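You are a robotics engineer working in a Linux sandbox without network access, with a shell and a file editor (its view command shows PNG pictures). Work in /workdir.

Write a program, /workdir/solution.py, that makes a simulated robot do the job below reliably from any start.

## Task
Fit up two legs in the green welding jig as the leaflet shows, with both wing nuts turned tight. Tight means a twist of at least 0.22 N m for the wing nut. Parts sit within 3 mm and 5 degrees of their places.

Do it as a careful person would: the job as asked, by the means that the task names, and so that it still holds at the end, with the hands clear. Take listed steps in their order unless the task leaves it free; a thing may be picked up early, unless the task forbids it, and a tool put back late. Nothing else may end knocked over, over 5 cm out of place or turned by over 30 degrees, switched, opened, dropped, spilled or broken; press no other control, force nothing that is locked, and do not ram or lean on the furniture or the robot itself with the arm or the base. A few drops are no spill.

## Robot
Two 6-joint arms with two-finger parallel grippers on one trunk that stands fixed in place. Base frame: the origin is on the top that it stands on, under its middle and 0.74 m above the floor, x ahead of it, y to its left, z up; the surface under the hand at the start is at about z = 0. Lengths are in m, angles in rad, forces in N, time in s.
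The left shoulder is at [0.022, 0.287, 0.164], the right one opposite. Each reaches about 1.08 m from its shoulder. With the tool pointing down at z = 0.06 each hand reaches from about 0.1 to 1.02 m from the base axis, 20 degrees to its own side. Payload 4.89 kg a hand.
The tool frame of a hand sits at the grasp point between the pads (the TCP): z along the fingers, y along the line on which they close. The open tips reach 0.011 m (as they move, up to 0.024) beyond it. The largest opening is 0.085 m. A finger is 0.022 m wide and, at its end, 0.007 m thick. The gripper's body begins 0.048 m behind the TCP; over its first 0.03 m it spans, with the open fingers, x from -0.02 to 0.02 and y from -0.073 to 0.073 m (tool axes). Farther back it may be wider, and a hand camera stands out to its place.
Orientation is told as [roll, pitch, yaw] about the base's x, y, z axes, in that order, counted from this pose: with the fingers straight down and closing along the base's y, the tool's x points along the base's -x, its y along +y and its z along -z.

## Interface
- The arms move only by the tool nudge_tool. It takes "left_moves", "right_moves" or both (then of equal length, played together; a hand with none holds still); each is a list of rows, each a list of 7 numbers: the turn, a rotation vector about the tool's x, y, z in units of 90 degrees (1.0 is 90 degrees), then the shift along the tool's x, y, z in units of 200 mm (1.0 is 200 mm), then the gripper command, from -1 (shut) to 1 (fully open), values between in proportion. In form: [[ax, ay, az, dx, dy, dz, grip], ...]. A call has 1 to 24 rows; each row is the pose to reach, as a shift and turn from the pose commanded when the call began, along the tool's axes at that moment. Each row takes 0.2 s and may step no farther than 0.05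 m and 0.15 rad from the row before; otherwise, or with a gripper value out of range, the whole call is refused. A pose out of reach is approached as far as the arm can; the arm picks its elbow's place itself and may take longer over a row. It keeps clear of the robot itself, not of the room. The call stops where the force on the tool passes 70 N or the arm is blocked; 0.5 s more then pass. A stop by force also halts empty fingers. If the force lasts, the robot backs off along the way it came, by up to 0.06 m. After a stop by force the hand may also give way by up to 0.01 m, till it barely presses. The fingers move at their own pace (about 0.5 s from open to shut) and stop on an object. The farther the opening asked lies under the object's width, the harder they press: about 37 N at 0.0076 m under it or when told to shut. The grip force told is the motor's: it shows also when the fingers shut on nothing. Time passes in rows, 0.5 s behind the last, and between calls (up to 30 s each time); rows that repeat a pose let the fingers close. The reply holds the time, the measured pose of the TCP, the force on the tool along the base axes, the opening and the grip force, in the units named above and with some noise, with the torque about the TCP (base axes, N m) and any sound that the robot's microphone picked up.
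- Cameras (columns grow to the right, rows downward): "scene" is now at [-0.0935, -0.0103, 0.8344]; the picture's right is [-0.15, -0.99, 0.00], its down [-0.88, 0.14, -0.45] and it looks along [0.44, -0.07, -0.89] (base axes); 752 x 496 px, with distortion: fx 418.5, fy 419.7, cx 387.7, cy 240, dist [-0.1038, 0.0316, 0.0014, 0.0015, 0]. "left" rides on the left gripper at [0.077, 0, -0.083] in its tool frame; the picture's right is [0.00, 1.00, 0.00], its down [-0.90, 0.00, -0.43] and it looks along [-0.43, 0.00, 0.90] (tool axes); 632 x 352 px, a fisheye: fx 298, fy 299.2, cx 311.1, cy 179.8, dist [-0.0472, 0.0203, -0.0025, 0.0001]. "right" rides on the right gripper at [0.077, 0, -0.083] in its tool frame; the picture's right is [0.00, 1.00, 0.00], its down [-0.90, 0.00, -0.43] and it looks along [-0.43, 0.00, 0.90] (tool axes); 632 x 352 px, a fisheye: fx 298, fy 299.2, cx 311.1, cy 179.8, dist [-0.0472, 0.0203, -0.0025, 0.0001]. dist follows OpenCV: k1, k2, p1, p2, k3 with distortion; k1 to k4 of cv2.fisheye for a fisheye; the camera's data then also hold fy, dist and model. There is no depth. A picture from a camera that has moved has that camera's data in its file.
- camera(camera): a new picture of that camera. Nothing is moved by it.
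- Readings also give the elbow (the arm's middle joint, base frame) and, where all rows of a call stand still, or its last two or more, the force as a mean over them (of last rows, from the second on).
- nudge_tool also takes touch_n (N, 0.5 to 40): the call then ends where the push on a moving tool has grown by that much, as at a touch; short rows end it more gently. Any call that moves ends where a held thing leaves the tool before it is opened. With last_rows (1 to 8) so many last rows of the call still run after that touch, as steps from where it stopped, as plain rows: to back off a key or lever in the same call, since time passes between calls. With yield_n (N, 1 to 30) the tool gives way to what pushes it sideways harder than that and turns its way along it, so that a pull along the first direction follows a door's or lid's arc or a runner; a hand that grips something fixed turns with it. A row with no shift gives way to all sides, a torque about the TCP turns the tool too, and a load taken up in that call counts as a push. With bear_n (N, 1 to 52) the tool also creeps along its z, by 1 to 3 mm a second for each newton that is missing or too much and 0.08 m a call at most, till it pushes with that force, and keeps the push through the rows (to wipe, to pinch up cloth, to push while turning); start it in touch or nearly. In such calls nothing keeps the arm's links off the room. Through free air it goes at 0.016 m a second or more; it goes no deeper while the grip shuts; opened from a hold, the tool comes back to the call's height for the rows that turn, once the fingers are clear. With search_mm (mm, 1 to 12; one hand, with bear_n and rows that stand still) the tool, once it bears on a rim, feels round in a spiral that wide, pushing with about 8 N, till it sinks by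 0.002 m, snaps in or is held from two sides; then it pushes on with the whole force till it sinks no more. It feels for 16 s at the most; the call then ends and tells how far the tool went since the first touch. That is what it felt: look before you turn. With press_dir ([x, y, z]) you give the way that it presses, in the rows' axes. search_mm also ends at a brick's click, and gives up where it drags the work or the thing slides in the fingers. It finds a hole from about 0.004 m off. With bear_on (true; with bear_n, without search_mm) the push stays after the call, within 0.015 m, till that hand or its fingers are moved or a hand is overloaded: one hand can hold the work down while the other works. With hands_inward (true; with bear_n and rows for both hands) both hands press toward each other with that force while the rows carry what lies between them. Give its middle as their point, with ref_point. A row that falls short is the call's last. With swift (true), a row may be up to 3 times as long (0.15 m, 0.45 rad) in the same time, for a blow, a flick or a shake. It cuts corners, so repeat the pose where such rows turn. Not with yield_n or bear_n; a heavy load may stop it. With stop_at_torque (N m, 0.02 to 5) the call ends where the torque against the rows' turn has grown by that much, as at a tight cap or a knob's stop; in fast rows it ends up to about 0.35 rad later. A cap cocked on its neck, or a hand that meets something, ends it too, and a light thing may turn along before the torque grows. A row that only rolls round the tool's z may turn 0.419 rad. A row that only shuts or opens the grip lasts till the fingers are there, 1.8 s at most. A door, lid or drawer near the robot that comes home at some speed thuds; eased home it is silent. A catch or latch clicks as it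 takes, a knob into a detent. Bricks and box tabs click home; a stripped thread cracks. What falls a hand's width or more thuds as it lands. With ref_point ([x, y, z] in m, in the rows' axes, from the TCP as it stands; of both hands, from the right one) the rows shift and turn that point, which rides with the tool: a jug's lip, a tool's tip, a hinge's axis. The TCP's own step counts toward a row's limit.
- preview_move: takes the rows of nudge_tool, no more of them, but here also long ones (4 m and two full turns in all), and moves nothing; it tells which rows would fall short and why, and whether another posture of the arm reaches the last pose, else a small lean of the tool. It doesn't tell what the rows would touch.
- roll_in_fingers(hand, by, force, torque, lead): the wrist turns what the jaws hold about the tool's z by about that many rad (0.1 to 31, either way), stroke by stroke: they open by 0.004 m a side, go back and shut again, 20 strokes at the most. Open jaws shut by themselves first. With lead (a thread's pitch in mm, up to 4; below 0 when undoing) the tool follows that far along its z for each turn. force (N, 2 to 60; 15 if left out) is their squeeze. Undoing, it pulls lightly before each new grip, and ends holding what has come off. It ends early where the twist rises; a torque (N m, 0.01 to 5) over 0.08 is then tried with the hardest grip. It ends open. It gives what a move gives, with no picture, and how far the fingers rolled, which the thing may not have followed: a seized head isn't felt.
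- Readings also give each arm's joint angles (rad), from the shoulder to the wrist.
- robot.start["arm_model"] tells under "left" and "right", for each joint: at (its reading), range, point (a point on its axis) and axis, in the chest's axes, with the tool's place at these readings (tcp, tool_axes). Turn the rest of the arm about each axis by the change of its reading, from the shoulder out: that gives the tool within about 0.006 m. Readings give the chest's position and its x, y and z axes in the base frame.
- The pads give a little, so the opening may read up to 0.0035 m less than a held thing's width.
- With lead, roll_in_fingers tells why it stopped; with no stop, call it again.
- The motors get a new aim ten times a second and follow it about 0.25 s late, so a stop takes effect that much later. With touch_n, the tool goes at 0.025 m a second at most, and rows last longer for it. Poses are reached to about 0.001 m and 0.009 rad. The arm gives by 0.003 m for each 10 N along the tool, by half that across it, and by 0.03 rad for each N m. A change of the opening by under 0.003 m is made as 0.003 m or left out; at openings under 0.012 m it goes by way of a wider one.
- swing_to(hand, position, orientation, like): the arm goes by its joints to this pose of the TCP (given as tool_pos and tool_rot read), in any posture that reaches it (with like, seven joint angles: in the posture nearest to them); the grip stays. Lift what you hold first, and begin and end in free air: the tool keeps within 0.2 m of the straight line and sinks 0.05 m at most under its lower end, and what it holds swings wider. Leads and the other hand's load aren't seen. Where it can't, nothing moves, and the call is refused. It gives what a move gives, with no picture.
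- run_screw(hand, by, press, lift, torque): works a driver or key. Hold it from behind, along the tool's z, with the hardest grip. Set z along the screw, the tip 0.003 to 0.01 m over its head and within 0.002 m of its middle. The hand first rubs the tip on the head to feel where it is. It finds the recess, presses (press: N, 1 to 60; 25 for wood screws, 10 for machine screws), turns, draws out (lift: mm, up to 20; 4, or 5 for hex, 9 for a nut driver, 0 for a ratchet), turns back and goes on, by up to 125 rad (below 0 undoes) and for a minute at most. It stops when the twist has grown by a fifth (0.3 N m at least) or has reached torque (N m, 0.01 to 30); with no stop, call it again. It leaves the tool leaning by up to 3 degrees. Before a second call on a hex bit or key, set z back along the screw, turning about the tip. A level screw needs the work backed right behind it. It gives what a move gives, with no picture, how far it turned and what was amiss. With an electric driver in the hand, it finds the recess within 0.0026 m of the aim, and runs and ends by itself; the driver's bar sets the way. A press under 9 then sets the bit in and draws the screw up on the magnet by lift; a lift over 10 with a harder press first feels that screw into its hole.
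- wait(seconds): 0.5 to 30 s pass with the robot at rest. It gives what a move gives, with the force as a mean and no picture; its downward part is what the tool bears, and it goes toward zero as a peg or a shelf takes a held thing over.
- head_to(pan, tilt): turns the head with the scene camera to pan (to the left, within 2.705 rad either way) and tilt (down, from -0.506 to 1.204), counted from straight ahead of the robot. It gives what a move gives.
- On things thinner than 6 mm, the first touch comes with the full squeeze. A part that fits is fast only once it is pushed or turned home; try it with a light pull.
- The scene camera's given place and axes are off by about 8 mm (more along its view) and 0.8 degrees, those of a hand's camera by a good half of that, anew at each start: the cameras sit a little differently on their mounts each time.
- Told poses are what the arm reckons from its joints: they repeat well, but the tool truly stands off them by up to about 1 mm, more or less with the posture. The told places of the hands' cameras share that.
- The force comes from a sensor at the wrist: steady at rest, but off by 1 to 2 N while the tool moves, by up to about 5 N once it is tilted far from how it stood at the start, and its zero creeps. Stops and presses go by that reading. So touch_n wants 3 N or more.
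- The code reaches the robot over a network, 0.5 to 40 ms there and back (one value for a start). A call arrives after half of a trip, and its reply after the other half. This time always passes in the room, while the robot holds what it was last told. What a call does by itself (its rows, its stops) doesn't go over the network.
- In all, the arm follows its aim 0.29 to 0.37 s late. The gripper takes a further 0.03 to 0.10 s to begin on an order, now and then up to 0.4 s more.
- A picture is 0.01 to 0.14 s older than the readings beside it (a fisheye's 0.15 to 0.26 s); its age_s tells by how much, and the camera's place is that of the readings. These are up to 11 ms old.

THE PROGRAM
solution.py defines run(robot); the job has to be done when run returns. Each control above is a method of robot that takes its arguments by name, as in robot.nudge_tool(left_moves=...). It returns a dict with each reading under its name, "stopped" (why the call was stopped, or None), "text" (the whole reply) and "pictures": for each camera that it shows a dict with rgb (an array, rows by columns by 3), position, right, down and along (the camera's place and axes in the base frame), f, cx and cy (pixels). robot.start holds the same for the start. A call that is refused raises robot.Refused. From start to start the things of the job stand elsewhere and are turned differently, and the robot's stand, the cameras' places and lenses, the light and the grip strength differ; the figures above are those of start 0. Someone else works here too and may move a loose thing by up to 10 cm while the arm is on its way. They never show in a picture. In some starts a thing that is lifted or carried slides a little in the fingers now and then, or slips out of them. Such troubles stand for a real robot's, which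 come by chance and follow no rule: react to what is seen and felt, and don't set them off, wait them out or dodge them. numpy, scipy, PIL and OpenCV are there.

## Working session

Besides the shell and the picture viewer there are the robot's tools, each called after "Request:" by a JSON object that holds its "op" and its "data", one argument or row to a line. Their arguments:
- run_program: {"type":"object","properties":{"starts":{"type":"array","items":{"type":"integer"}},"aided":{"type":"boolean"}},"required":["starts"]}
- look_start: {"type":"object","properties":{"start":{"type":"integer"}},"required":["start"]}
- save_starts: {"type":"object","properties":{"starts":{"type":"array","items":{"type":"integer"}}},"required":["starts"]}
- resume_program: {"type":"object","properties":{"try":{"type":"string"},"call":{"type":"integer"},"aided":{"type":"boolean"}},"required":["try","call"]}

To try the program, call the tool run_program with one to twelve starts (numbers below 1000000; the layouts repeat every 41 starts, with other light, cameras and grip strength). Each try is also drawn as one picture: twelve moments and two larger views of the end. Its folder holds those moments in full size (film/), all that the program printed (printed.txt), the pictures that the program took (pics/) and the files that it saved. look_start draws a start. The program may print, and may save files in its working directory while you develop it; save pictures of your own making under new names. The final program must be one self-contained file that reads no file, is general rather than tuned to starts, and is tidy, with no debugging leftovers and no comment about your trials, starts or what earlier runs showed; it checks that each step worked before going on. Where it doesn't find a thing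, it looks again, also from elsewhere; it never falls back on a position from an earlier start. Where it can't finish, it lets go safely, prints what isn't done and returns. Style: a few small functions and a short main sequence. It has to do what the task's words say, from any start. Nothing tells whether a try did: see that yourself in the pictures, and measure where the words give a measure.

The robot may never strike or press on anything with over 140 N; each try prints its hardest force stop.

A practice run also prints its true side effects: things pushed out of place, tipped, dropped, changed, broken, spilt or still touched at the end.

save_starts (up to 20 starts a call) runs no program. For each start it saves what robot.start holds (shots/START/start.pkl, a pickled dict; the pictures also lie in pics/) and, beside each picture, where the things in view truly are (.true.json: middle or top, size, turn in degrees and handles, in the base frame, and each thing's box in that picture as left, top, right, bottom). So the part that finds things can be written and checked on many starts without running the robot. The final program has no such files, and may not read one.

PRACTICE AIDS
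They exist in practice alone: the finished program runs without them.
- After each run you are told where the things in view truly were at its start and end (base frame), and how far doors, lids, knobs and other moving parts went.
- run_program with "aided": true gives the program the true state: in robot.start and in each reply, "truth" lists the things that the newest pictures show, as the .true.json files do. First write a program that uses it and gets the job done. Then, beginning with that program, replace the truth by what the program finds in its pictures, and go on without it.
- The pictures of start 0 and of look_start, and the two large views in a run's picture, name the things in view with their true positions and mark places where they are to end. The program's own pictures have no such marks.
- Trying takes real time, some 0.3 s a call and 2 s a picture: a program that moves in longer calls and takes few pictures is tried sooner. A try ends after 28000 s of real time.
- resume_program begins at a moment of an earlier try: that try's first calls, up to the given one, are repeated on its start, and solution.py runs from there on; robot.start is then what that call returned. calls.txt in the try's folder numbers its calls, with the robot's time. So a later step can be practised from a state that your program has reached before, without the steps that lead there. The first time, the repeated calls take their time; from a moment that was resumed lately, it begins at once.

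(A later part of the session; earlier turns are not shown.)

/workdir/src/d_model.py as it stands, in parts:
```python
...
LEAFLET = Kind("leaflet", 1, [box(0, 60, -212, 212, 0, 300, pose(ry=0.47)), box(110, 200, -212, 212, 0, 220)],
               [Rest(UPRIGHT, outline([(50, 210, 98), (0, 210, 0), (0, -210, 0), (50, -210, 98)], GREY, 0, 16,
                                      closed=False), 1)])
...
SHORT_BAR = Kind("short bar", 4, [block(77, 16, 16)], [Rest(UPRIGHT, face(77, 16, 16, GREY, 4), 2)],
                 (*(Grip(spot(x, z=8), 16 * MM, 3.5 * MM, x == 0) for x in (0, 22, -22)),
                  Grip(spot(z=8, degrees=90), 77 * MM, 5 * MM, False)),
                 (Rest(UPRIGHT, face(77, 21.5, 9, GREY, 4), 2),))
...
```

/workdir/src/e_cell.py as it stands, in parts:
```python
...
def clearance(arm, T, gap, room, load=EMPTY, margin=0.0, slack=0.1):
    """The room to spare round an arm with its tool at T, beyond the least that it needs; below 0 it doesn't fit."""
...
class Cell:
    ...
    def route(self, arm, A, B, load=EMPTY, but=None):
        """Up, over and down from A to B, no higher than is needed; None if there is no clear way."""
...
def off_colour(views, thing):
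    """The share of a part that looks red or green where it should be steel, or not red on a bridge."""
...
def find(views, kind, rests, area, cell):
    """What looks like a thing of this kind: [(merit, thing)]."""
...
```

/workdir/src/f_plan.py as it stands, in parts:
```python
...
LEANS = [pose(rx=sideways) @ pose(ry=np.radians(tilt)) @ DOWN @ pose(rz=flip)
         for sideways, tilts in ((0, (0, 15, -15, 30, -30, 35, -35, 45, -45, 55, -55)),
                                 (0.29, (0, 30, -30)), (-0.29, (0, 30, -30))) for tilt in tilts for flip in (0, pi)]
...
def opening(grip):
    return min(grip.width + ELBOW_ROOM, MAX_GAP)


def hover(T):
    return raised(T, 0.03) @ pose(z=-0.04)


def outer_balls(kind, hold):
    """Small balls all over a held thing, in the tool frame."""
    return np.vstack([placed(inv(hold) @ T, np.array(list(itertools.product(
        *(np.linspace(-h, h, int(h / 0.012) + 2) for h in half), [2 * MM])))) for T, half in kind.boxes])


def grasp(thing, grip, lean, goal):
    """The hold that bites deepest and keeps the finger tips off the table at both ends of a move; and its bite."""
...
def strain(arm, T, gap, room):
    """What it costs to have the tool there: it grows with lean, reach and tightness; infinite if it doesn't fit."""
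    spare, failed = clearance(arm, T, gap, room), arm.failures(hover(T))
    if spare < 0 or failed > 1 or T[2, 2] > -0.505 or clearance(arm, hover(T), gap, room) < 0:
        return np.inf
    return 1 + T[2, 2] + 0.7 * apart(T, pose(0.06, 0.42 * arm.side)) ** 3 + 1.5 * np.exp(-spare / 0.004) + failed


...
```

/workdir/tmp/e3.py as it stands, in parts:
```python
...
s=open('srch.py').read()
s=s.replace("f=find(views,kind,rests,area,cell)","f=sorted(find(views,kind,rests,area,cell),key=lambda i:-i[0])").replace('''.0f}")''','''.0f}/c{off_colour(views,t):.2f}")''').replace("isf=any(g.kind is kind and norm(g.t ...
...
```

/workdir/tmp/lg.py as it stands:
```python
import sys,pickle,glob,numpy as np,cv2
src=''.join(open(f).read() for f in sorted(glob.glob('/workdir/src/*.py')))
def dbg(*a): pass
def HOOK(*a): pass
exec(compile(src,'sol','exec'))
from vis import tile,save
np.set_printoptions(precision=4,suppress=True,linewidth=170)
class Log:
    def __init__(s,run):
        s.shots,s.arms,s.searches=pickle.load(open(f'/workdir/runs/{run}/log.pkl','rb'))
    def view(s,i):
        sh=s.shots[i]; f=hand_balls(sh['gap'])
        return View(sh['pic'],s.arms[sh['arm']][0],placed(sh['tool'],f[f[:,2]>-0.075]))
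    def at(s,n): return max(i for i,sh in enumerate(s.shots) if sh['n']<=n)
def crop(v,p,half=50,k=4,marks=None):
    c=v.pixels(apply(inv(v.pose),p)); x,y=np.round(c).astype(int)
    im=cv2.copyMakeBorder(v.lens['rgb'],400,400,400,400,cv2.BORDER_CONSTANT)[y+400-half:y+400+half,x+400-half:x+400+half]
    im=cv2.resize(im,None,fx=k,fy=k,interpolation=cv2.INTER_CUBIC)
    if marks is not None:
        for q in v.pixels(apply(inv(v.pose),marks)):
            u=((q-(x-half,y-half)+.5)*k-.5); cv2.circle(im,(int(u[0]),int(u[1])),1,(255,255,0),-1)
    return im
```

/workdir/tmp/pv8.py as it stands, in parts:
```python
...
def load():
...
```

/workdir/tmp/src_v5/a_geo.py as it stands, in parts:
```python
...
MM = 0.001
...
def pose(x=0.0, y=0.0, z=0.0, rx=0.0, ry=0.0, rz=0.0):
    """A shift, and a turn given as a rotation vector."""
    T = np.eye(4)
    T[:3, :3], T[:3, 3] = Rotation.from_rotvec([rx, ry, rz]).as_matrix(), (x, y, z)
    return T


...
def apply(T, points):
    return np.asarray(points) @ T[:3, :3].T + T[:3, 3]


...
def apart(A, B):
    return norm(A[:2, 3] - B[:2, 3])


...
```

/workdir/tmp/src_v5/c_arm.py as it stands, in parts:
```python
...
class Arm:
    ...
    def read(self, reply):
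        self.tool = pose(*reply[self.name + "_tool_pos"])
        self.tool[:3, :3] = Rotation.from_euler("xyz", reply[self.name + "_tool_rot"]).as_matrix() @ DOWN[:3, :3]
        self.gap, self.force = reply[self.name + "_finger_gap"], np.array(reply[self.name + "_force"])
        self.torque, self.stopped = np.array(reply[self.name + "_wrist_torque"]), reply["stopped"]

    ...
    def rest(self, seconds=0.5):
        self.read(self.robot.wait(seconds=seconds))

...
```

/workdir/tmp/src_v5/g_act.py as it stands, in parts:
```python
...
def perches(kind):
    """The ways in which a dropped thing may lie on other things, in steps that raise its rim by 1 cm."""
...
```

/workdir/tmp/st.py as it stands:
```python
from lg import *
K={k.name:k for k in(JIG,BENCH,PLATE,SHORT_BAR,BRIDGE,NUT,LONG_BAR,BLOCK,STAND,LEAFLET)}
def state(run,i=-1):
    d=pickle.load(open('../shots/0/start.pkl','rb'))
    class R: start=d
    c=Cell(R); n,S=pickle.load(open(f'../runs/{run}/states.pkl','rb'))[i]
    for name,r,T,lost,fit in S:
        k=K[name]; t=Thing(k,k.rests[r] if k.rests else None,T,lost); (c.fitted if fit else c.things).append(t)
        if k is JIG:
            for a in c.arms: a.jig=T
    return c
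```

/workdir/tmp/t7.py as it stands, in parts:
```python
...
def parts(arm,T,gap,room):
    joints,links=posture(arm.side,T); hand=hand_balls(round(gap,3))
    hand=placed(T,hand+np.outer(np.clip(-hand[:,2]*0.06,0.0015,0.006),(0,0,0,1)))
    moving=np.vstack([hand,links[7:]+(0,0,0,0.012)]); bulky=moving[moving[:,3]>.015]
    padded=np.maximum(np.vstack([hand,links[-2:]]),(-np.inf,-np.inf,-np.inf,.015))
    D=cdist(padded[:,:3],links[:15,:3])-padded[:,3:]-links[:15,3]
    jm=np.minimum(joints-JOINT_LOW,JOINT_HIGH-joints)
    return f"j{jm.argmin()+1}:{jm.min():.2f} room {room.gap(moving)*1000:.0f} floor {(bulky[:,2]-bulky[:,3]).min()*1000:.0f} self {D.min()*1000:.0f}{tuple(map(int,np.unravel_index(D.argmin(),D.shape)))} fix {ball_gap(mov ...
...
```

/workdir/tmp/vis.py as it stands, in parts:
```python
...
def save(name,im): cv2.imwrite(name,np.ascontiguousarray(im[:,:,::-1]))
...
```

```bash
cd /workdir; for s in 42 43 44 45 94 100; do echo -n "$s drops: "; grep -c DROPPED runs/042_start$s/dev.txt; done; for s in 42 44 45; do echo == $s; tac runs/042_start$s/dev.txt | awk '{print} /TRUTH placed/{exit}' | tac | grep -v '^#\|FOUND.*False\|FOUND [a-z ]* [0-9A-Za-z]* -\?0.[0-5]\|SEARCHNO' | cut -c1-230 | uniq -c | head -26; done
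```

```text
42 drops: 0
43 drops: 6
44 drops: 2
45 drops: 2
94 drops: 8
100 drops: 3
== 42
      1 TRUTH placed [0.7 0.2 0. ] 90.0 90 [0.024, 0.04]
      1 MOVE short bar left 3 0.73 [0.3522 0.1763 0.0001] [0.56 0.46 0.  ] [ 0. -0. -1.]
      1 MEASURE short bar 0.92 0.96 [0.2 0.2 0.  0.  0.  0.8]
      1 SET [-0.5 -0.3 -0.2 -0.  -5.9 -3. ]
      1 MOVE short bar left 0 0.17 [0.56 0.46 0.  ] None [-0. -0. -1.]
      1 MEASURE short bar 0.92 0.98 [ 0.3  0.8  0.  -0.   0.  -1.4]
      1 TROUBLE short bar stopped in row 21 (left hand): the held thing left the tool; the commanded pose is now the measured one
      1 SEARCH [0.5115 0.2815 0.2661] [([0.185, 0.377, 0.008], -78.0, 90, [0.0, 0.016]), ([0.532, 0.275, 0.01], -86.0, 93, [0.0, 0.02]), ([0.104, 0.249, 0.008], -53.0, 90, [0.0, 0.016]), ([0.281, 0.04, 0.032], 90.0, 90, [0.024, 0.04])]
      8 TROUBLE short bar no way to take it was found
== 44
      1 TRUTH placed [-0.1 -1.1  0.3] -44.0 0 [0.028, 0.048]
      1 MOVE wing nut right 1 1.35 [ 0.4566 -0.2701  0.0084] [ 0.3915 -0.4885  0.0084] [ 0.  0. -1.]
      1 MEASURE wing nut 0.92 0.83 [  0.   -0.7   0.1 -12.2  -0.3   2.2]
      1 SET [-0.1 -0.2  0.1 -0.4 -3.2 -0.6]
      1 MOVE wing nut right 1 1.04 [ 0.3915 -0.4885  0.0084] [ 0.4  -0.48  0.  ] [-0.58 -0.58 -0.57]
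      1 MEASURE wing nut 0.88 0.91 [ -0.   -2.   -0.4  39.7  -4.3 174. ]
      1 SET [-0.1  0.  -0.3 -0.8 -3.  -0.9]
      1 MOVE wing nut right 0 0.15 [ 0.4  -0.48  0.  ] None [-0.  0. -1.]
      1 MEASURE wing nut 0.91 0.93 [-0.8  0.1  0.   0.   0.  22.5]
      1 DROPPED [ 0.0138 -0.0029 -0.0371]
      1 TROUBLE wing nut dropped for practice
      1 SEARCH [0.3573 0.0238 0.113 ] [([0.498, -0.065, 0.009], 155.0, 90, [0.0, 0.017]), ([0.368, 0.018, 0.047], 59.0, 67, [0.026, 0.068])]
      1 PUSH left [0.3705 0.0158 0.0484] [-0.045  0.   ] [-0.435   0.     -0.9004]
      1 SEARCH [0.3394 0.015  0.0484] [([0.498, -0.065, 0.009], 155.0, 90, [0.0, 0.017]), ([0.362, 0.011, 0.044], 126.0, 59, [0.021, 0.067])]
      1 FOUND leaflet 0 0.89 [ 0.5568 -0.0604  0.0159] True
      1 FOUND leaflet 0 0.65 [0.4899 0.607  0.0159] True
      1 FOUND leaflet 0 0.66 [0.5701 0.6069 0.0159] True
      1 FOUND leaflet 0 0.63 [0.416  0.6072 0.0159] True
      1 FOUND leaflet 0 0.64 [0.4641 0.6071 0.0159] True
      1 FOUND leaflet 0 0.63 [0.5397 0.6071 0.0159] True
      1 TROUBLE wing nut it was not found again
      1 SEARCH [0.3394 0.015  0.0484] [([0.498, -0.065, 0.009], 155.0, 90, [0.0, 0.017]), ([0.362, 0.011, 0.044], 126.0, 59, [0.021, 0.067])]
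      1 FOUND leaflet 0 0.89 [ 0.5568 -0.0604  0.0159] True
      1 FOUND leaflet 0 0.61 [0.4641 0.6071 0.0159] True
      1 FOUND leaflet 0 0.62 [0.522  0.6068 0.0159] True
      1 FOUND leaflet 0 0.61 [0.4798 0.6071 0.0159] True
== 45
      1 TRUTH placed [1.1 0.7 0. ] 0.0 0 [0.024, 0.144]
      1 MOVE long bar right 0 0.96 [ 0.56  -0.52   0.008] [ 0.56 -0.48  0.  ] [-0.   -0.57 -0.82]
      1 MEASURE long bar 0.91 0.99 [-0.   0.2  1.3 -6.2 -0.   0. ]
      1 SET [ 0.7  0.4  0.4 -0.1 -1.2  2.1]
      1 MOVE long bar right 0 0.16 [ 0.56 -0.48  0.  ] None [ 0. -0. -1.]
      1 MEASURE long bar 0.95 0.95 [ -0.2  -0.6   0.    0.    0.  -21.6]
      1 DROPPED [-0.0134 -0.0173 -0.1448]
      1 TROUBLE long bar dropped for practice
      1 SEARCH [ 0.3651 -0.1082  0.217 ] [([0.38, -0.01, 0.084], 0.0, 0, [0.024, 0.144]), ([0.3, -0.037, 0.02], -104.0, 90, [0.012, 0.028])]
      1 PUSH left [ 0.2984 -0.0372  0.0278] [0.08 0.  ] [ 0.3076  0.3076 -0.9004]
      1 TROUBLE long bar the left arm did not get through
      1 PUSH left [ 0.2984 -0.0372  0.0278] [0.08 0.  ] [ 0.3076  0.3076 -0.9004]
      1 TROUBLE long bar the left arm did not get through
      1 PUSH left [ 0.2984 -0.0372  0.0278] [0.08 0.  ] [ 0.1665  0.4019 -0.9004]
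      1 SEARCH [ 0.3351 -0.0384  0.0278] [([0.38, -0.01, 0.084], 0.0, 0, [0.024, 0.144]), ([0.304, -0.045, 0.02], -121.0, 90, [0.012, 0.028])]
      1 PUSH left [ 0.3035 -0.0447  0.0282] [ 0.0739 -0.0306] [ 0.4019  0.1665 -0.9004]
      1 SEARCH [ 0.3137 -0.0491  0.0282] [([0.38, -0.01, 0.084], 0.0, 0, [0.024, 0.144]), ([0.306, -0.046, 0.02], -119.0, 90, [0.012, 0.028])]
      1 PUSH left [ 0.3052 -0.0456  0.0278] [ 0.0739 -0.0306] [ 0.3076  0.3076 -0.9004]
      1 SEARCH [ 0.3137 -0.0488  0.0278] [([0.38, -0.01, 0.084], 0.0, 0, [0.024, 0.144]), ([0.306, -0.046, 0.02], -119.0, 90, [0.012, 0.028])]
      1 PUSH right [ 0.3053 -0.0454  0.0284] [ 0.0739 -0.0306] [ 0.4019  0.1665 -0.9004]
      1 SEARCH [ 0.3138 -0.0494  0.0284] [([0.38, -0.01, 0.084], 0.0, 0, [0.024, 0.144]), ([0.306, -0.046, 0.02], -119.0, 90, [0.012, 0.028])]
      1 PUSH left [ 0.3038 -0.0464  0.0286] [ 0.0739 -0.0306] [ 0.  0. -1.]
      1 SEARCH [ 0.3108 -0.0488  0.0286] [([0.38, -0.01, 0.084], 0.0, 0, [0.024, 0.144]), ([0.306, -0.046, 0.02], -119.0, 90, [0.012, 0.028])]
      1 PUSH left [ 0.305  -0.0459  0.0285] [0.08 0.  ] [ 0.  0. -1.]
      1 SEARCH [ 0.336  -0.0459  0.0285] [([0.38, -0.01, 0.084], 0.0, 0, [0.024, 0.144]), ([0.306, -0.045, 0.02], -120.0, 90, [0.012, 0.028])]
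      1 PUSH left [ 0.305  -0.0451  0.0281] [ 0.0739 -0.0306] [ 0.4019  0.1665 -0.9004]
```

```bash
cd /workdir/tmp && cat > t14.py <<'E'
from lg import *
from PIL import Image
rows=[]
for run,p,k,h in (('042_start42',(.532,.275,.01),-1,80),('042_start44',(.365,.015,.045),-2,50),('042_start45',(.305,-.045,.02),-1,100)):
    L=Log(run); S=L.searches[k]
    rows.append(np.hstack([cv2.resize(crop(L.view(i),p,h,3),(310,310)) for i in (S['views']*2)[:5]]))
Image.fromarray(np.vstack(rows)).save('o.png')
E
python3 t14.py
```

```text
(no output)
```

View /workdir/tmp/o.png

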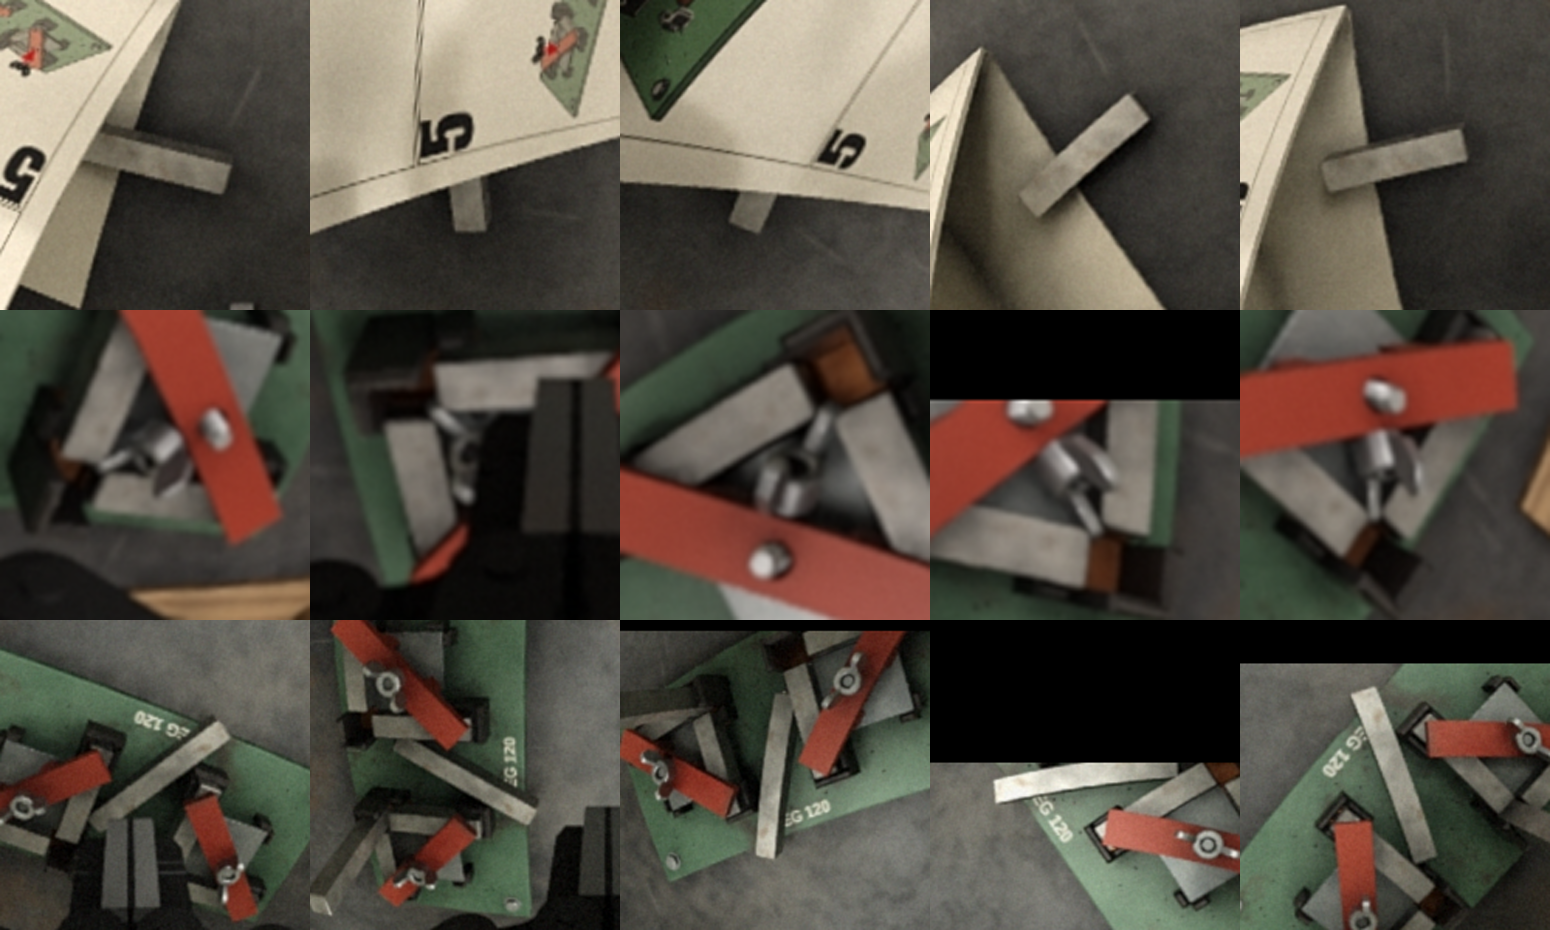

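```bash
cd /workdir/tmp && cat > slips.py <<'E'
import glob,re,collections,sys,numpy as np
C=collections.Counter(); n=0; L=[]
for d in sorted(glob.glob('../runs/0*_start*')):
    k=int(d.split('/')[-1][:3])
    if k<int(sys.argv[1]): continue
    try: t=open(d+'/dev.txt').read().split('\n')
    except: continue
    if any('DROPPED' in l for l in t) or not any(l.startswith('CAL') for l in t): continue
    n+=1; kind=None; slip=False
    for l in t:
        if l.startswith('TROUBLE') and ('left the tool' in l or 'slipped' in l): kind=' '.join(l.split()[1:3]); slip=True
        if l.startswith('SEARCH [') and slip:
            slip=False
            p=np.array([float(x) for x in re.search(r'\[([^\]]*)\]',l).group(1).split()]); T=eval(l[l.index('[('):]) if '[(' in l else []
            home={'fixing plate':.026,'short bar':.032,'clamp bridge':.038,'wing nut':.06,'long bar':.084}[kind]
            T=[x for x in T if abs(x[0][2]-home)>.001] or T
            if not T: continue
            b=min(T,key=lambda x:np.hypot(*(np.array(x[0][:2])-p[:2])))
            up=b[3][0]>.002 or (kind=='short bar' and b[3][1]>.018)
            C[kind,'raised' if up else 'table']+=1
            if up: L.append((d[8:],kind,p.round(2).tolist(),b))
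print(n,'runs',sorted(C.items()))
for l in L: print(*l)
E
python3 slips.py 25
```

```text
25 runs [(('clamp bridge', 'table'), 1), (('fixing plate', 'table'), 2), (('long bar', 'raised'), 1), (('long bar', 'table'), 2), (('short bar', 'raised'), 1), (('short bar', 'table'), 23), (('wing nut', 'table'), 10)]
034_start36 long bar [0.46, -0.23, 0.2] ([0.46, -0.229, 0.065], -100.0, 0, [0.005, 0.125])
042_start42 short bar [0.51, 0.28, 0.27] ([0.532, 0.275, 0.01], -86.0, 93, [0.0, 0.02])
```

```bash
cd /workdir/tmp && cat > t15.py <<'E'
from t7 import *
c=state('042_start42'); 
t=min([t for t in c.things if t.kind is SHORT_BAR],key=lambda t:apart(t.pose,pose(.532,.275))); print(t.top,t.pose[:3,0],t.rest in t.kind.rests,t.lost)
lf=[t for t in c.things if t.kind is LEAFLET][0]; print(apply(inv(lf.pose),apply(t.pose,[[-.0385,0,0],[.0385,0,0]])))
room=c.room(t); a=c.arms[0]
for gi in (1,2):
  g=t.kind.grips[gi]
  for l in LEANS[:22]:
    h,b=grasp(t,g,l,t.pose); T=t.pose@h
    if T[1,2]<-.2 and clearance(a,T,opening(g),room,slack=-1)>-.02: print(gi,T[:3,2].round(2),round(b*1000,1),parts(a,T,opening(g),room),round(strain(a,T,opening(g),room),2),bool(c.route(a,hover(T),a.park,outer_balls(t.kind,h),t)))
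E
python3 t15.py
```

```text
[0.3922 0.2655 0.0152] [0.1787 0.9838 0.0161] True False
[[-0.0714  0.1912 -0.0015]
 [-0.0518  0.2656 -0.0002]]
1 [-0.08 -0.25 -0.97] 3.5 j3:0.30 room -8 floor 43 self 128(43, 9) fix 175 inf True
1 [-0.08 -0.25 -0.97] 3.5 j3:0.30 room -8 floor 43 self 128(43, 9) fix 175 inf True
1 [-0.12 -0.49 -0.87] 3.5 j3:0.32 room -8 floor 40 self 132(43, 9) fix 185 inf True
1 [-0.12 -0.49 -0.87] 3.5 j3:0.32 room -8 floor 40 self 132(43, 9) fix 185 inf True
1 [-0.13 -0.56 -0.82] 3.5 j3:0.33 room -8 floor 38 self 135(43, 9) fix 188 inf True
1 [-0.13 -0.56 -0.82] 3.5 j3:0.33 room -8 floor 30 self 135(43, 9) fix 188 inf True
1 [-0.15 -0.69 -0.71] 3.5 j3:0.36 room -8 floor 32 self 145(43, 9) fix 195 inf True
1 [-0.15 -0.69 -0.71] 3.5 j3:0.36 room -8 floor 7 self 145(43, 9) fix 195 inf True
1 [-0.16 -0.8  -0.57] 3.5 j3:0.40 room -8 floor 16 self 147(16, 6) fix 202 inf True
1 [-0.16 -0.8  -0.57] 3.5 j3:0.40 room -8 floor -16 self 147(33, 6) fix 202 inf True
2 [-0.08 -0.25 -0.97] 3.5 j3:0.31 room -8 floor 43 self 130(43, 9) fix 171 inf True
2 [-0.08 -0.25 -0.97] 3.5 j3:0.31 room -8 floor 43 self 130(43, 9) fix 171 inf True
2 [-0.12 -0.49 -0.87] 3.5 j3:0.30 room -8 floor 40 self 126(43, 6) fix 177 inf True
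2 [-0.12 -0.49 -0.87] 3.5 j3:0.30 room -8 floor 40 self 126(43, 6) fix 177 inf True
2 [-0.13 -0.56 -0.82] 3.5 j3:0.30 room -8 floor 38 self 127(43, 6) fix 180 inf True
2 [-0.13 -0.56 -0.82] 3.5 j3:0.30 room -8 floor 30 self 127(43, 6) fix 180 inf True
2 [-0.15 -0.69 -0.71] 3.5 j3:0.32 room -8 floor 32 self 132(43, 9) fix 187 inf True
2 [-0.15 -0.69 -0.71] 3.5 j3:0.32 room -8 floor 7 self 132(43, 9) fix 187 inf True
2 [-0.16 -0.8  -0.57] 3.5 j3:0.35 room -8 floor 15 self 142(43, 9) fix 193 inf True
```

```bash
cd /workdir && tac runs/042_start42/dev.txt | awk '{print} /SEARCHNO/{exit}' | tac | grep FOUND | head -12 | cut -c1-100; cd tmp; cat > t16.py <<'E'
from lg import *
from PIL import Image
L=Log('042_start42'); S=L.searches[-1]; views=[L.view(i) for i in S['views']]
x,y,_=S['top']; area=x-.13,x+.13,y-.13,y+.13
for rests in (SHORT_BAR.rests,perches(SHORT_BAR)):
    f=sorted(find(views,SHORT_BAR,rests,area,2*MM),key=lambda x:-x[0])[:4]
    for m,t in f: print(round(m,2),t.top,t.pose[:3,0].round(2),round(off_colour(views,t),2))
    if rests is SHORT_BAR.rests: ts=[t for m,t in f[:2]]
Image.fromarray(np.hstack([cv2.resize(crop(v,ts[0].top,90,3,apply(ts[0].pose,ts[0].rest.edges[:,:3])),(310,310)) for v in views])).save('o.png')
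E
python3 t16.py
```

```text
FOUND short bar 0 0.59 [0.5324 0.2745 0.016 ] True
FOUND short bar 0 0.43 [0.466  0.1845 0.016 ] True
FOUND short bar 0 0.41 [0.4654 0.1939 0.016 ] True
FOUND short bar 0 0.4 [0.4641 0.2147 0.016 ] True
FOUND short bar 0 0.4 [0.4681 0.1558 0.016 ] True
FOUND short bar 0 0.4 [0.4672 0.1677 0.016 ] True
FOUND short bar False 0.66 [0.392  0.2656 0.0082] True
FOUND short bar False 0.65 [0.3946 0.2797 0.0082] True
FOUND short bar False 0.65 [0.4048 0.3358 0.008 ] True
FOUND short bar False 0.63 [0.4007 0.3133 0.0081] True
FOUND short bar False 0.62 [0.5316 0.275  0.0184] True
FOUND short bar False 0.57 [0.3956 0.2808 0.0109] True
0.6 [0.5324 0.2744 0.016 ] [-0.2   0.98 -0.  ] 0.0
0.46 [0.4661 0.1829 0.016 ] [-0.07  1.   -0.  ] 0.0
0.45 [0.4685 0.1514 0.016 ] [-0.07  1.   -0.  ] 0.0
0.44 [0.4671 0.1691 0.016 ] [-0.07  1.   -0.  ] 0.0
0.66 [0.392  0.2656 0.0082] [0.18 0.98 0.02] 0.01
0.65 [0.3946 0.2797 0.0082] [0.18 0.98 0.01] 0.0
0.65 [0.4048 0.3358 0.008 ] [ 0.18  0.98 -0.  ] 0.0
0.63 [0.4007 0.3133 0.0081] [ 0.18  0.98 -0.02] 0.0
```

View /workdir/tmp/o.png

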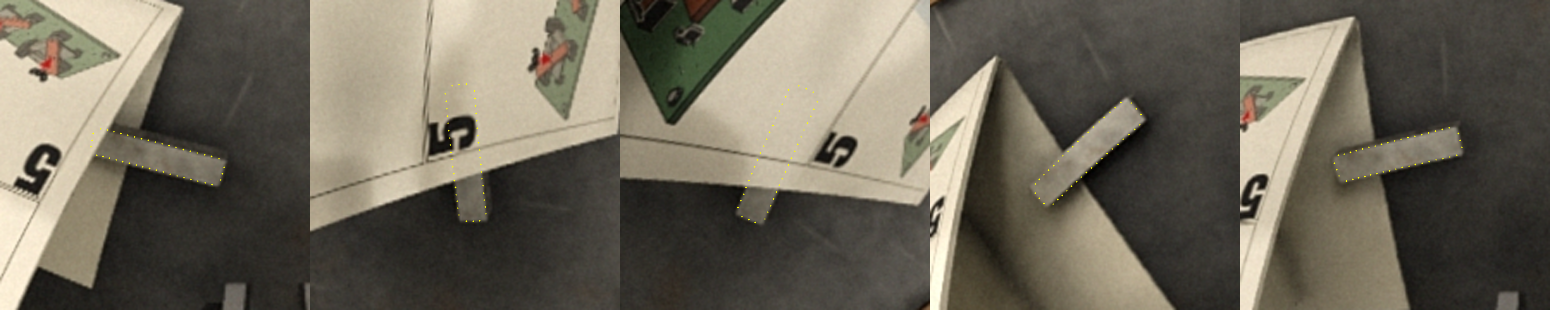

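```bash
cd /workdir/tmp && cat mv.py; python3 mv.py 042 2>&1 | tail -12 | cut -c1-250
```

```text
import pickle,glob,sys,numpy as np
for f in sorted(glob.glob('../runs/0[2-9]*_start*/log.pkl')):
    try: S=pickle.load(open(f,'rb'))[0]
    except Exception as e: continue
    last={}
    for s in S:
        for t in s['truth'] or []:
            if t['name'] in('plate stand','post block','leaflet'):
                c=np.array(t['centre']); p=last.get(t['name'])
                if p and np.linalg.norm(c-p[0])>.004: print(f.split('/')[2],t['name'],p[1],s['n'],p[0],c,s['arm'],s['tool'][:3,3].round(2))
                last[t['name']]=(c,s['n'])
020_start8 post block 543 557 [ 0.489 -0.231  0.014] [ 0.481 -0.23   0.014] right [ 0.38 -0.08  0.25]
021_start2 leaflet 692 706 [0.622 0.089 0.133] [0.675 0.099 0.133] right [ 0.45 -0.02  0.21]
021_start6 leaflet 769 786 [0.652 0.098 0.133] [0.681 0.096 0.133] right [0.47 0.23 0.21]
022_start13 leaflet 935 950 [0.552 0.069 0.133] [0.567 0.067 0.133] right [0.4  0.06 0.24]
022_start13 leaflet 1032 1047 [0.567 0.067 0.133] [0.576 0.067 0.133] left [0.36 0.02 0.24]
023_start24 leaflet 240 270 [0.548 0.056 0.133] [ 0.564 -0.014  0.133] left [ 0.33 -0.09  0.15]
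033_start31 plate stand 267 277 [0.371 0.349 0.012] [0.365 0.296 0.012] left [0.47 0.51 0.19]
034_start36 post block 591 600 [ 0.456 -0.263  0.014] [ 0.454 -0.259  0.014] right [ 0.48 -0.28  0.24]
034_start39 leaflet 132 145 [0.592 0.155 0.133] [0.633 0.14  0.133] left [0.61 0.35 0.13]
042_start43 leaflet 927 941 [0.622 0.089 0.133] [0.663 0.097 0.133] right [ 0.46 -0.03  0.24]
042_start94 leaflet 1002 1016 [0.626 0.258 0.133] [0.634 0.259 0.133] right [0.41 0.07 0.24]
```

```bash
cd /workdir && for s in 042_start43:927:941 042_start94:1002:1016 034_start39:128:146 033_start31:264:278; do IFS=: read n a b <<<$s; echo == $n; awk -v a=$a -v b=$b '/^#/{k=substr($1,2)+0} k>=a&&k<=b' runs/$n/dev.txt | grep -v "camera\|wait \|FOUND" | sed 's/ T \[[^]]*\]//' | cut -c1-150; done
```

```text
== 042_start43
MEASURE long bar 0.96 1.0 [-0.2 -0.1 -0.  -0.  -0.  -6.9]
#928 t2012.6 nudge r 2  [0.4442, -0.2586, 0.1451] [0.002, 0.0, 1.67] F [0.4, -0.6, 0.1] gap 0.0279 0.1
#929 t2014.8 nudge r 8 {'touch_n': 6} [0.4445, -0.2589, 0.1155] [0.002, 0.0, 1.662] F [0.6, -0.1, 0.3] gap 0.0279 0.1
#930 t2016.0 nudge r 2  [0.4445, -0.2588, 0.1156] [0.0, 0.0, 1.662] F [1.1, 0.0, 0.7] gap 0.0159 25.6
#931 t2017.8 nudge r 6  [0.444, -0.2588, 0.1854] [0.002, 0.0, 1.662] F [1.0, -0.4, -2.7] gap 0.0159 25.8
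#932 t2021.8 nudge r 17  [0.3784, 0.0905, 0.1777] [-0.003, 0.0, 1.571] F [0.9, -0.4, -1.5] gap 0.0159 25.4
#933 t2022.6 nudge r 1  [0.3778, 0.0896, 0.2075] [-0.002, 0.001, 1.571] F [0.2, -0.9, -2.4] gap 0.0159 25.7
#934 t2027.0 nudge r 4 {'touch_n': 5} [0.4344, 0.0149, 0.208] [-0.002, -0.003, 1.313] F [0.5, -0.4, -2.3] gap 0.0159 25.4
#935 t2028.2 nudge r 2  [0.4343, 0.0149, 0.208] [-0.003, -0.003, 1.313] F [0.4, -0.7, 0.3] gap 0.0237 0.0 heard: thud
#936 t2029.4 nudge r 2  [0.4343, 0.0149, 0.208] [-0.003, -0.003, 1.313] F [0.4, -0.1, 0.2] gap 0.0 21.2
DROPPED [ 0.0559 -0.0752  0.2632]
TROUBLE long bar dropped for practice
#937 t2030.6 nudge r 2  [0.4343, 0.0149, 0.208] [-0.003, -0.003, 1.313] F [0.4, -0.1, 0.4] gap 0.012 0.1
#938 t2032.6 nudge r 7  [0.4341, 0.0146, 0.278] [-0.003, -0.003, 1.313] F [0.7, -1.1, 0.0] gap 0.012 0.1
#939 t2035.0 nudge r 9  [0.4637, -0.0276, 0.2398] [0.001, -0.003, 0.413] F [1.2, -0.8, 0.8] gap 0.012 0.1
== 042_start94
MEASURE long bar 0.91 0.75 [ 0.1  0.1 -0.  -0.   0.  30.5]
#1003 t2190.1 nudge r 2  [0.3516, -0.138, 0.1455] [0.0, 0.0, 0.052] F [-0.3, 0.3, 2.6] gap 0.028 0.0
#1004 t2192.4 nudge r 8 {'touch_n': 6} [0.3523, -0.1377, 0.1154] [0.0, 0.0, 0.052] F [-0.3, 0.3, 2.5] gap 0.028 0.0
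#1005 t2193.6 nudge r 2  [0.3523, -0.1377, 0.1153] [0.0, 0.0, 0.052] F [0.2, 0.6, 2.2] gap 0.016 31.7
#1006 t2195.4 nudge r 6  [0.3516, -0.138, 0.1853] [0.0, 0.0, 0.052] F [-0.1, 1.4, -0.5] gap 0.016 32.2
#1007 t2200.1 nudge r 20  [0.3818, 0.1109, 0.1771] [0.0, 0.0, -1.567] F [-0.7, 0.7, -0.4] gap 0.016 32.1
#1008 t2201.0 nudge r 1  [0.3816, 0.1104, 0.2066] [0.0, 0.0, -1.567] F [-0.1, 0.8, -0.5] gap 0.016 31.7
#1009 t2202.2 nudge r 1 {'touch_n': 5} [0.3704, 0.0995, 0.207] [0.002, 0.0, -1.52] F [-0.1, 0.5, -0.5] gap 0.016 31.9
#1010 t2203.5 nudge r 2  [0.3702, 0.0989, 0.2072] [0.0, 0.0, -1.52] F [0.2, 0.4, 1.8] gap 0.0236 0.0
#1011 t2204.7 nudge r 2  [0.3702, 0.0989, 0.2072] [0.0, 0.0, -1.52] F [-0.1, 0.3, 1.8] gap 0.0 25.7
DROPPED [-0.011  -0.0115 -0.0487]
TROUBLE long bar dropped for practice
#1012 t2206.0 nudge r 2  [0.3702, 0.0989, 0.2072] [0.0, 0.0, -1.52] F [0.0, 0.4, 1.8] gap 0.012 0.0
#1013 t2208.2 nudge r 8  [0.3702, 0.0996, 0.2773] [0.002, 0.0, -1.52] F [-0.6, 0.6, 1.7] gap 0.012 0.0
#1014 t2213.1 nudge r 21  [0.4122, 0.0703, 0.2401] [0.004, 0.002, 0.766] F [-0.3, 0.6, 2.4] gap 0.012 0.2
== 034_start39
#130 t261.8 nudge l 11  [0.1917, 0.1786, 0.0967] [0.002, -0.262, 2.838] F [0.1, 1.9, 0.2] gap 0.0275 0.0
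MEASURE short bar 0.9 0.96 [-0.2  0.2  0.  -0.   0.  -0.8]
#133 t264.1 nudge l 2  [0.1817, 0.181, 0.0584] [0.002, -0.262, 2.838] F [0.6, 1.3, 0.0] gap 0.0275 0.2
#134 t266.4 nudge l 8 {'touch_n': 6} [0.1823, 0.1809, 0.0278] [0.002, -0.262, 2.829] F [0.5, 1.2, 0.5] gap 0.0275 0.1
#135 t267.7 nudge l 2  [0.1822, 0.1809, 0.0278] [0.002, -0.26, 2.829] F [0.1, 1.1, 0.2] gap 0.0161 25.2
#136 t269.6 nudge l 6  [0.1919, 0.1784, 0.097] [0.002, -0.262, 2.829] F [-0.1, 1.9, -2.6] gap 0.0161 25.0
#137 t275.2 nudge l 24  [0.451, 0.2271, 0.1272] [0.07, -0.098, -0.985] F [-1.3, 0.6, -2.0] gap 0.0161 24.9
#138 t277.9 nudge l 10  [0.5436, 0.2995, 0.0966] [0.002, -0.264, -0.005] F [-1.3, 0.4, -2.0] gap 0.0161 24.6
#139 t279.1 nudge l 2  [0.5542, 0.2996, 0.0576] [0.002, -0.262, 0.003] F [-1.3, 0.9, -1.7] gap 0.0161 25.1
#140 t280.8 nudge l 4 {'touch_n': 6} [0.5533, 0.3003, 0.04] [0.002, -0.262, 0.003] F [-3.0, 0.6, -1.5] gap 0.0161 24.8 stopped in row 4 (left hand): t
SET [ -2.3   0.3 -12.   -2.8  -1.9  -2.9]
#141 t282.2 nudge l 2  [0.5545, 0.2993, 0.0398] [0.002, -0.262, 0.003] F [-0.9, 0.5, -0.7] gap 0.0284 0.0
#142 t284.3 nudge l 7  [0.5442, 0.3001, 0.1087] [0.002, -0.262, 0.003] F [-1.2, 0.3, -1.4] gap 0.0284 0.0
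MOVE short bar left 0 0.18 [0.56 0.3  0.  ] None [ 0.  0. -1.]
#143 t286.5 nudge l 6  [0.61, 0.35, 0.1255] [-0.005, 0.004, -0.007] F [-1.1, 0.6, -0.4] gap 0.0284 0.1
#146 t289.1 nudge l 4  [0.5601, 0.2998, 0.0997] [-0.005, 0.004, -0.007] F [-0.6, 1.1, -0.1] gap 0.0284 0.0
== 033_start31
#265 t533.7 nudge l 4  [0.4825, 0.478, 0.0991] [-0.002, 0.0, -0.808] F [-1.4, 0.1, 1.5] gap 0.0282 0.0
MEASURE short bar 0.92 0.99 [-0.  -0.3  0.   0.  -0.  -0.5]
#268 t535.8 nudge l 2  [0.483, 0.4785, 0.0592] [-0.002, 0.002, -0.808] F [-0.3, 0.0, 1.4] gap 0.0282 0.1
#269 t538.0 nudge l 8 {'touch_n': 6} [0.483, 0.4785, 0.0289] [-0.002, 0.002, -0.808] F [-1.0, 0.1, 1.5] gap 0.0282 0.1
#270 t539.3 nudge l 2  [0.483, 0.4785, 0.0289] [-0.002, 0.002, -0.808] F [-0.4, 0.4, 1.3] gap 0.016 34.6
#271 t541.1 nudge l 6  [0.4824, 0.4781, 0.0987] [-0.002, 0.002, -0.808] F [-0.9, 0.4, -1.5] gap 0.016 34.8
#272 t542.9 nudge l 24  [0.4875, 0.4668, 0.3087] [0.0, -0.002, -0.747] F [-1.0, 0.0, 0.9] gap 0.0 28.2 heard: thud stopped in row 7 (left hand): the h
TROUBLE short bar stopped in row 7 (left hand): the held thing left the tool; the commanded pose is now the measured one
#273 t544.1 nudge l 2  [0.4876, 0.4668, 0.3086] [-0.002, -0.002, -0.745] F [-1.2, -0.1, 1.1] gap 0.0122 0.1
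#274 t546.4 nudge l 8  [0.487, 0.4666, 0.3784] [-0.002, -0.002, -0.745] F [-0.3, -0.2, 0.3] gap 0.0122 0.0
#275 t550.5 nudge l 17  [0.466, 0.5124, 0.1899] [0.0, 0.002, 0.639] F [-0.7, -0.2, 0.9] gap 0.0122 0.1
#278 t555.0 nudge l 14  [0.4376, 0.4608, 0.1902] [-0.002, 0.0, 1.894] F [-0.6, 0.3, 0.1] gap 0.0122 0.1
```

```bash
cd /workdir && grep "FOUND leaflet\|CAL" runs/034_start39/dev.txt | head -8; grep -c "0.0055 / kind" runs/034_start39/solution.py; cd tmp; cat > lf3.py <<'E'
import glob,re,pickle,sys,numpy as np
for d in sorted(glob.glob('../runs/0*_start*')):
    if int(d.split('/')[-1][:3])<int(sys.argv[1]): continue
    try: t=open(d+'/dev.txt').read().split('\n'); S=pickle.load(open(d+'/log.pkl','rb'))[0]
    except: continue
    F=[l for l in t if l.startswith('FOUND leaflet')][:6]
    T=[x for s in S[:20] for x in s['truth'] or [] if x['name']=='leaflet']
    if not F or not T: continue
    c=np.array(T[0]['centre'][:2]); a=np.radians(T[0]['yaw']+90); c=c-0.0855*np.array([np.cos(a),np.sin(a)])
    R=sorted([(float(l.split()[3]),np.linalg.norm(np.array([float(x) for x in re.search(r'\[([^\]]*)\]',l).group(1).split()])[:2]-c)*1000) for l in F])[::-1]
    print(d[8:],' '.join(f'{m:.2f}@{e:.0f}' for m,e in R[:3]),end=' | ')
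E
python3 lf3.py 33
```

```text
CAL left 0.8371648 0.9386440229529398 [ 4.0255  1.7718 -2.3601 -1.1784  3.587   1.9619  3.0494  5.6813 -1.9325]
CAL right 0.81923485 0.9427256597597783 [-0.8135 -2.781  -0.7251  0.5847  6.6488  1.4731 -4.4395  2.9526  0.0684]
FOUND leaflet 0 0.64 [ 0.4379 -0.6564  0.0159] True
FOUND leaflet 0 0.64 [ 0.4259 -0.6564  0.0159] False
FOUND leaflet 0 0.64 [ 0.4759 -0.6565  0.0159] True
FOUND leaflet 0 0.63 [ 0.4898 -0.6565  0.0159] True
FOUND leaflet 0 0.63 [ 0.5479 -0.6566  0.0159] True
FOUND leaflet 0 0.61 [ 0.284  -0.6564  0.0159] True
0
033_start30 0.78@1 0.56@111 0.54@42 | 033_start31 0.81@1 0.65@817 0.65@817 | 033_start33 0.85@2 0.60@22 0.58@68 | 033_start34 0.77@3 0.52@46 0.51@35 | 033_start35 0.68@2 0.60@621 0.59@623 | 033_start48 0.82@1 0.57@44 0.55@15 | 034_start14 0.67@2 0.56@612 0.56@611 | 034_start15 0.70@1 0.60@631 0.59@633 | 034_start36 0.81@1 0.57@111 0.57@46 | 034_start38 0.66@637 0.65@634 0.65@629 | 034_start39 0.64@836 0.64@835 0.64@833 | 034_start40 0.83@2 0.58@26 0.56@48 | 035_start17 0.76@2 0.65@691 0.64@695 | 035_start18 0.83@2 0.66@661 0.66@655 | 035_start23 0.79@1 0.65@584 0.64@586 | 035_start67 0.83@2 0.63@734 0.63@732 | 035_start78 0.85@2 0.64@729 0.64@728 | 035_start80 0.81@2 0.64@868 0.59@908 | 040_start119 0.79@2 0.64@729 0.62@731 | 040_start46 0.81@1 0.63@699 0.62@702 | 040_start50 0.80@1 0.65@677 0.64@689 | 040_start53 0.80@0 0.66@840 0.66@838 | 040_start59 0.89@0 0.62@657 0.62@655 | 040_start89 0.82@1 0.61@703 0.55@44 | 042_start100 0.87@1 0.63@666 0.63@653 | 042_start42 0.85@2 0.64@613 0.64@611 | 042_start43 0.85@2 0.59@111 0.58@47 | 042_start44 0.88@1 0.64@670 0.63@674 | 042_start45 0.86@2 0.65@643 0.65@631 | 042_start94 0.83@1 0.64@835 0.63@849 | 
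```

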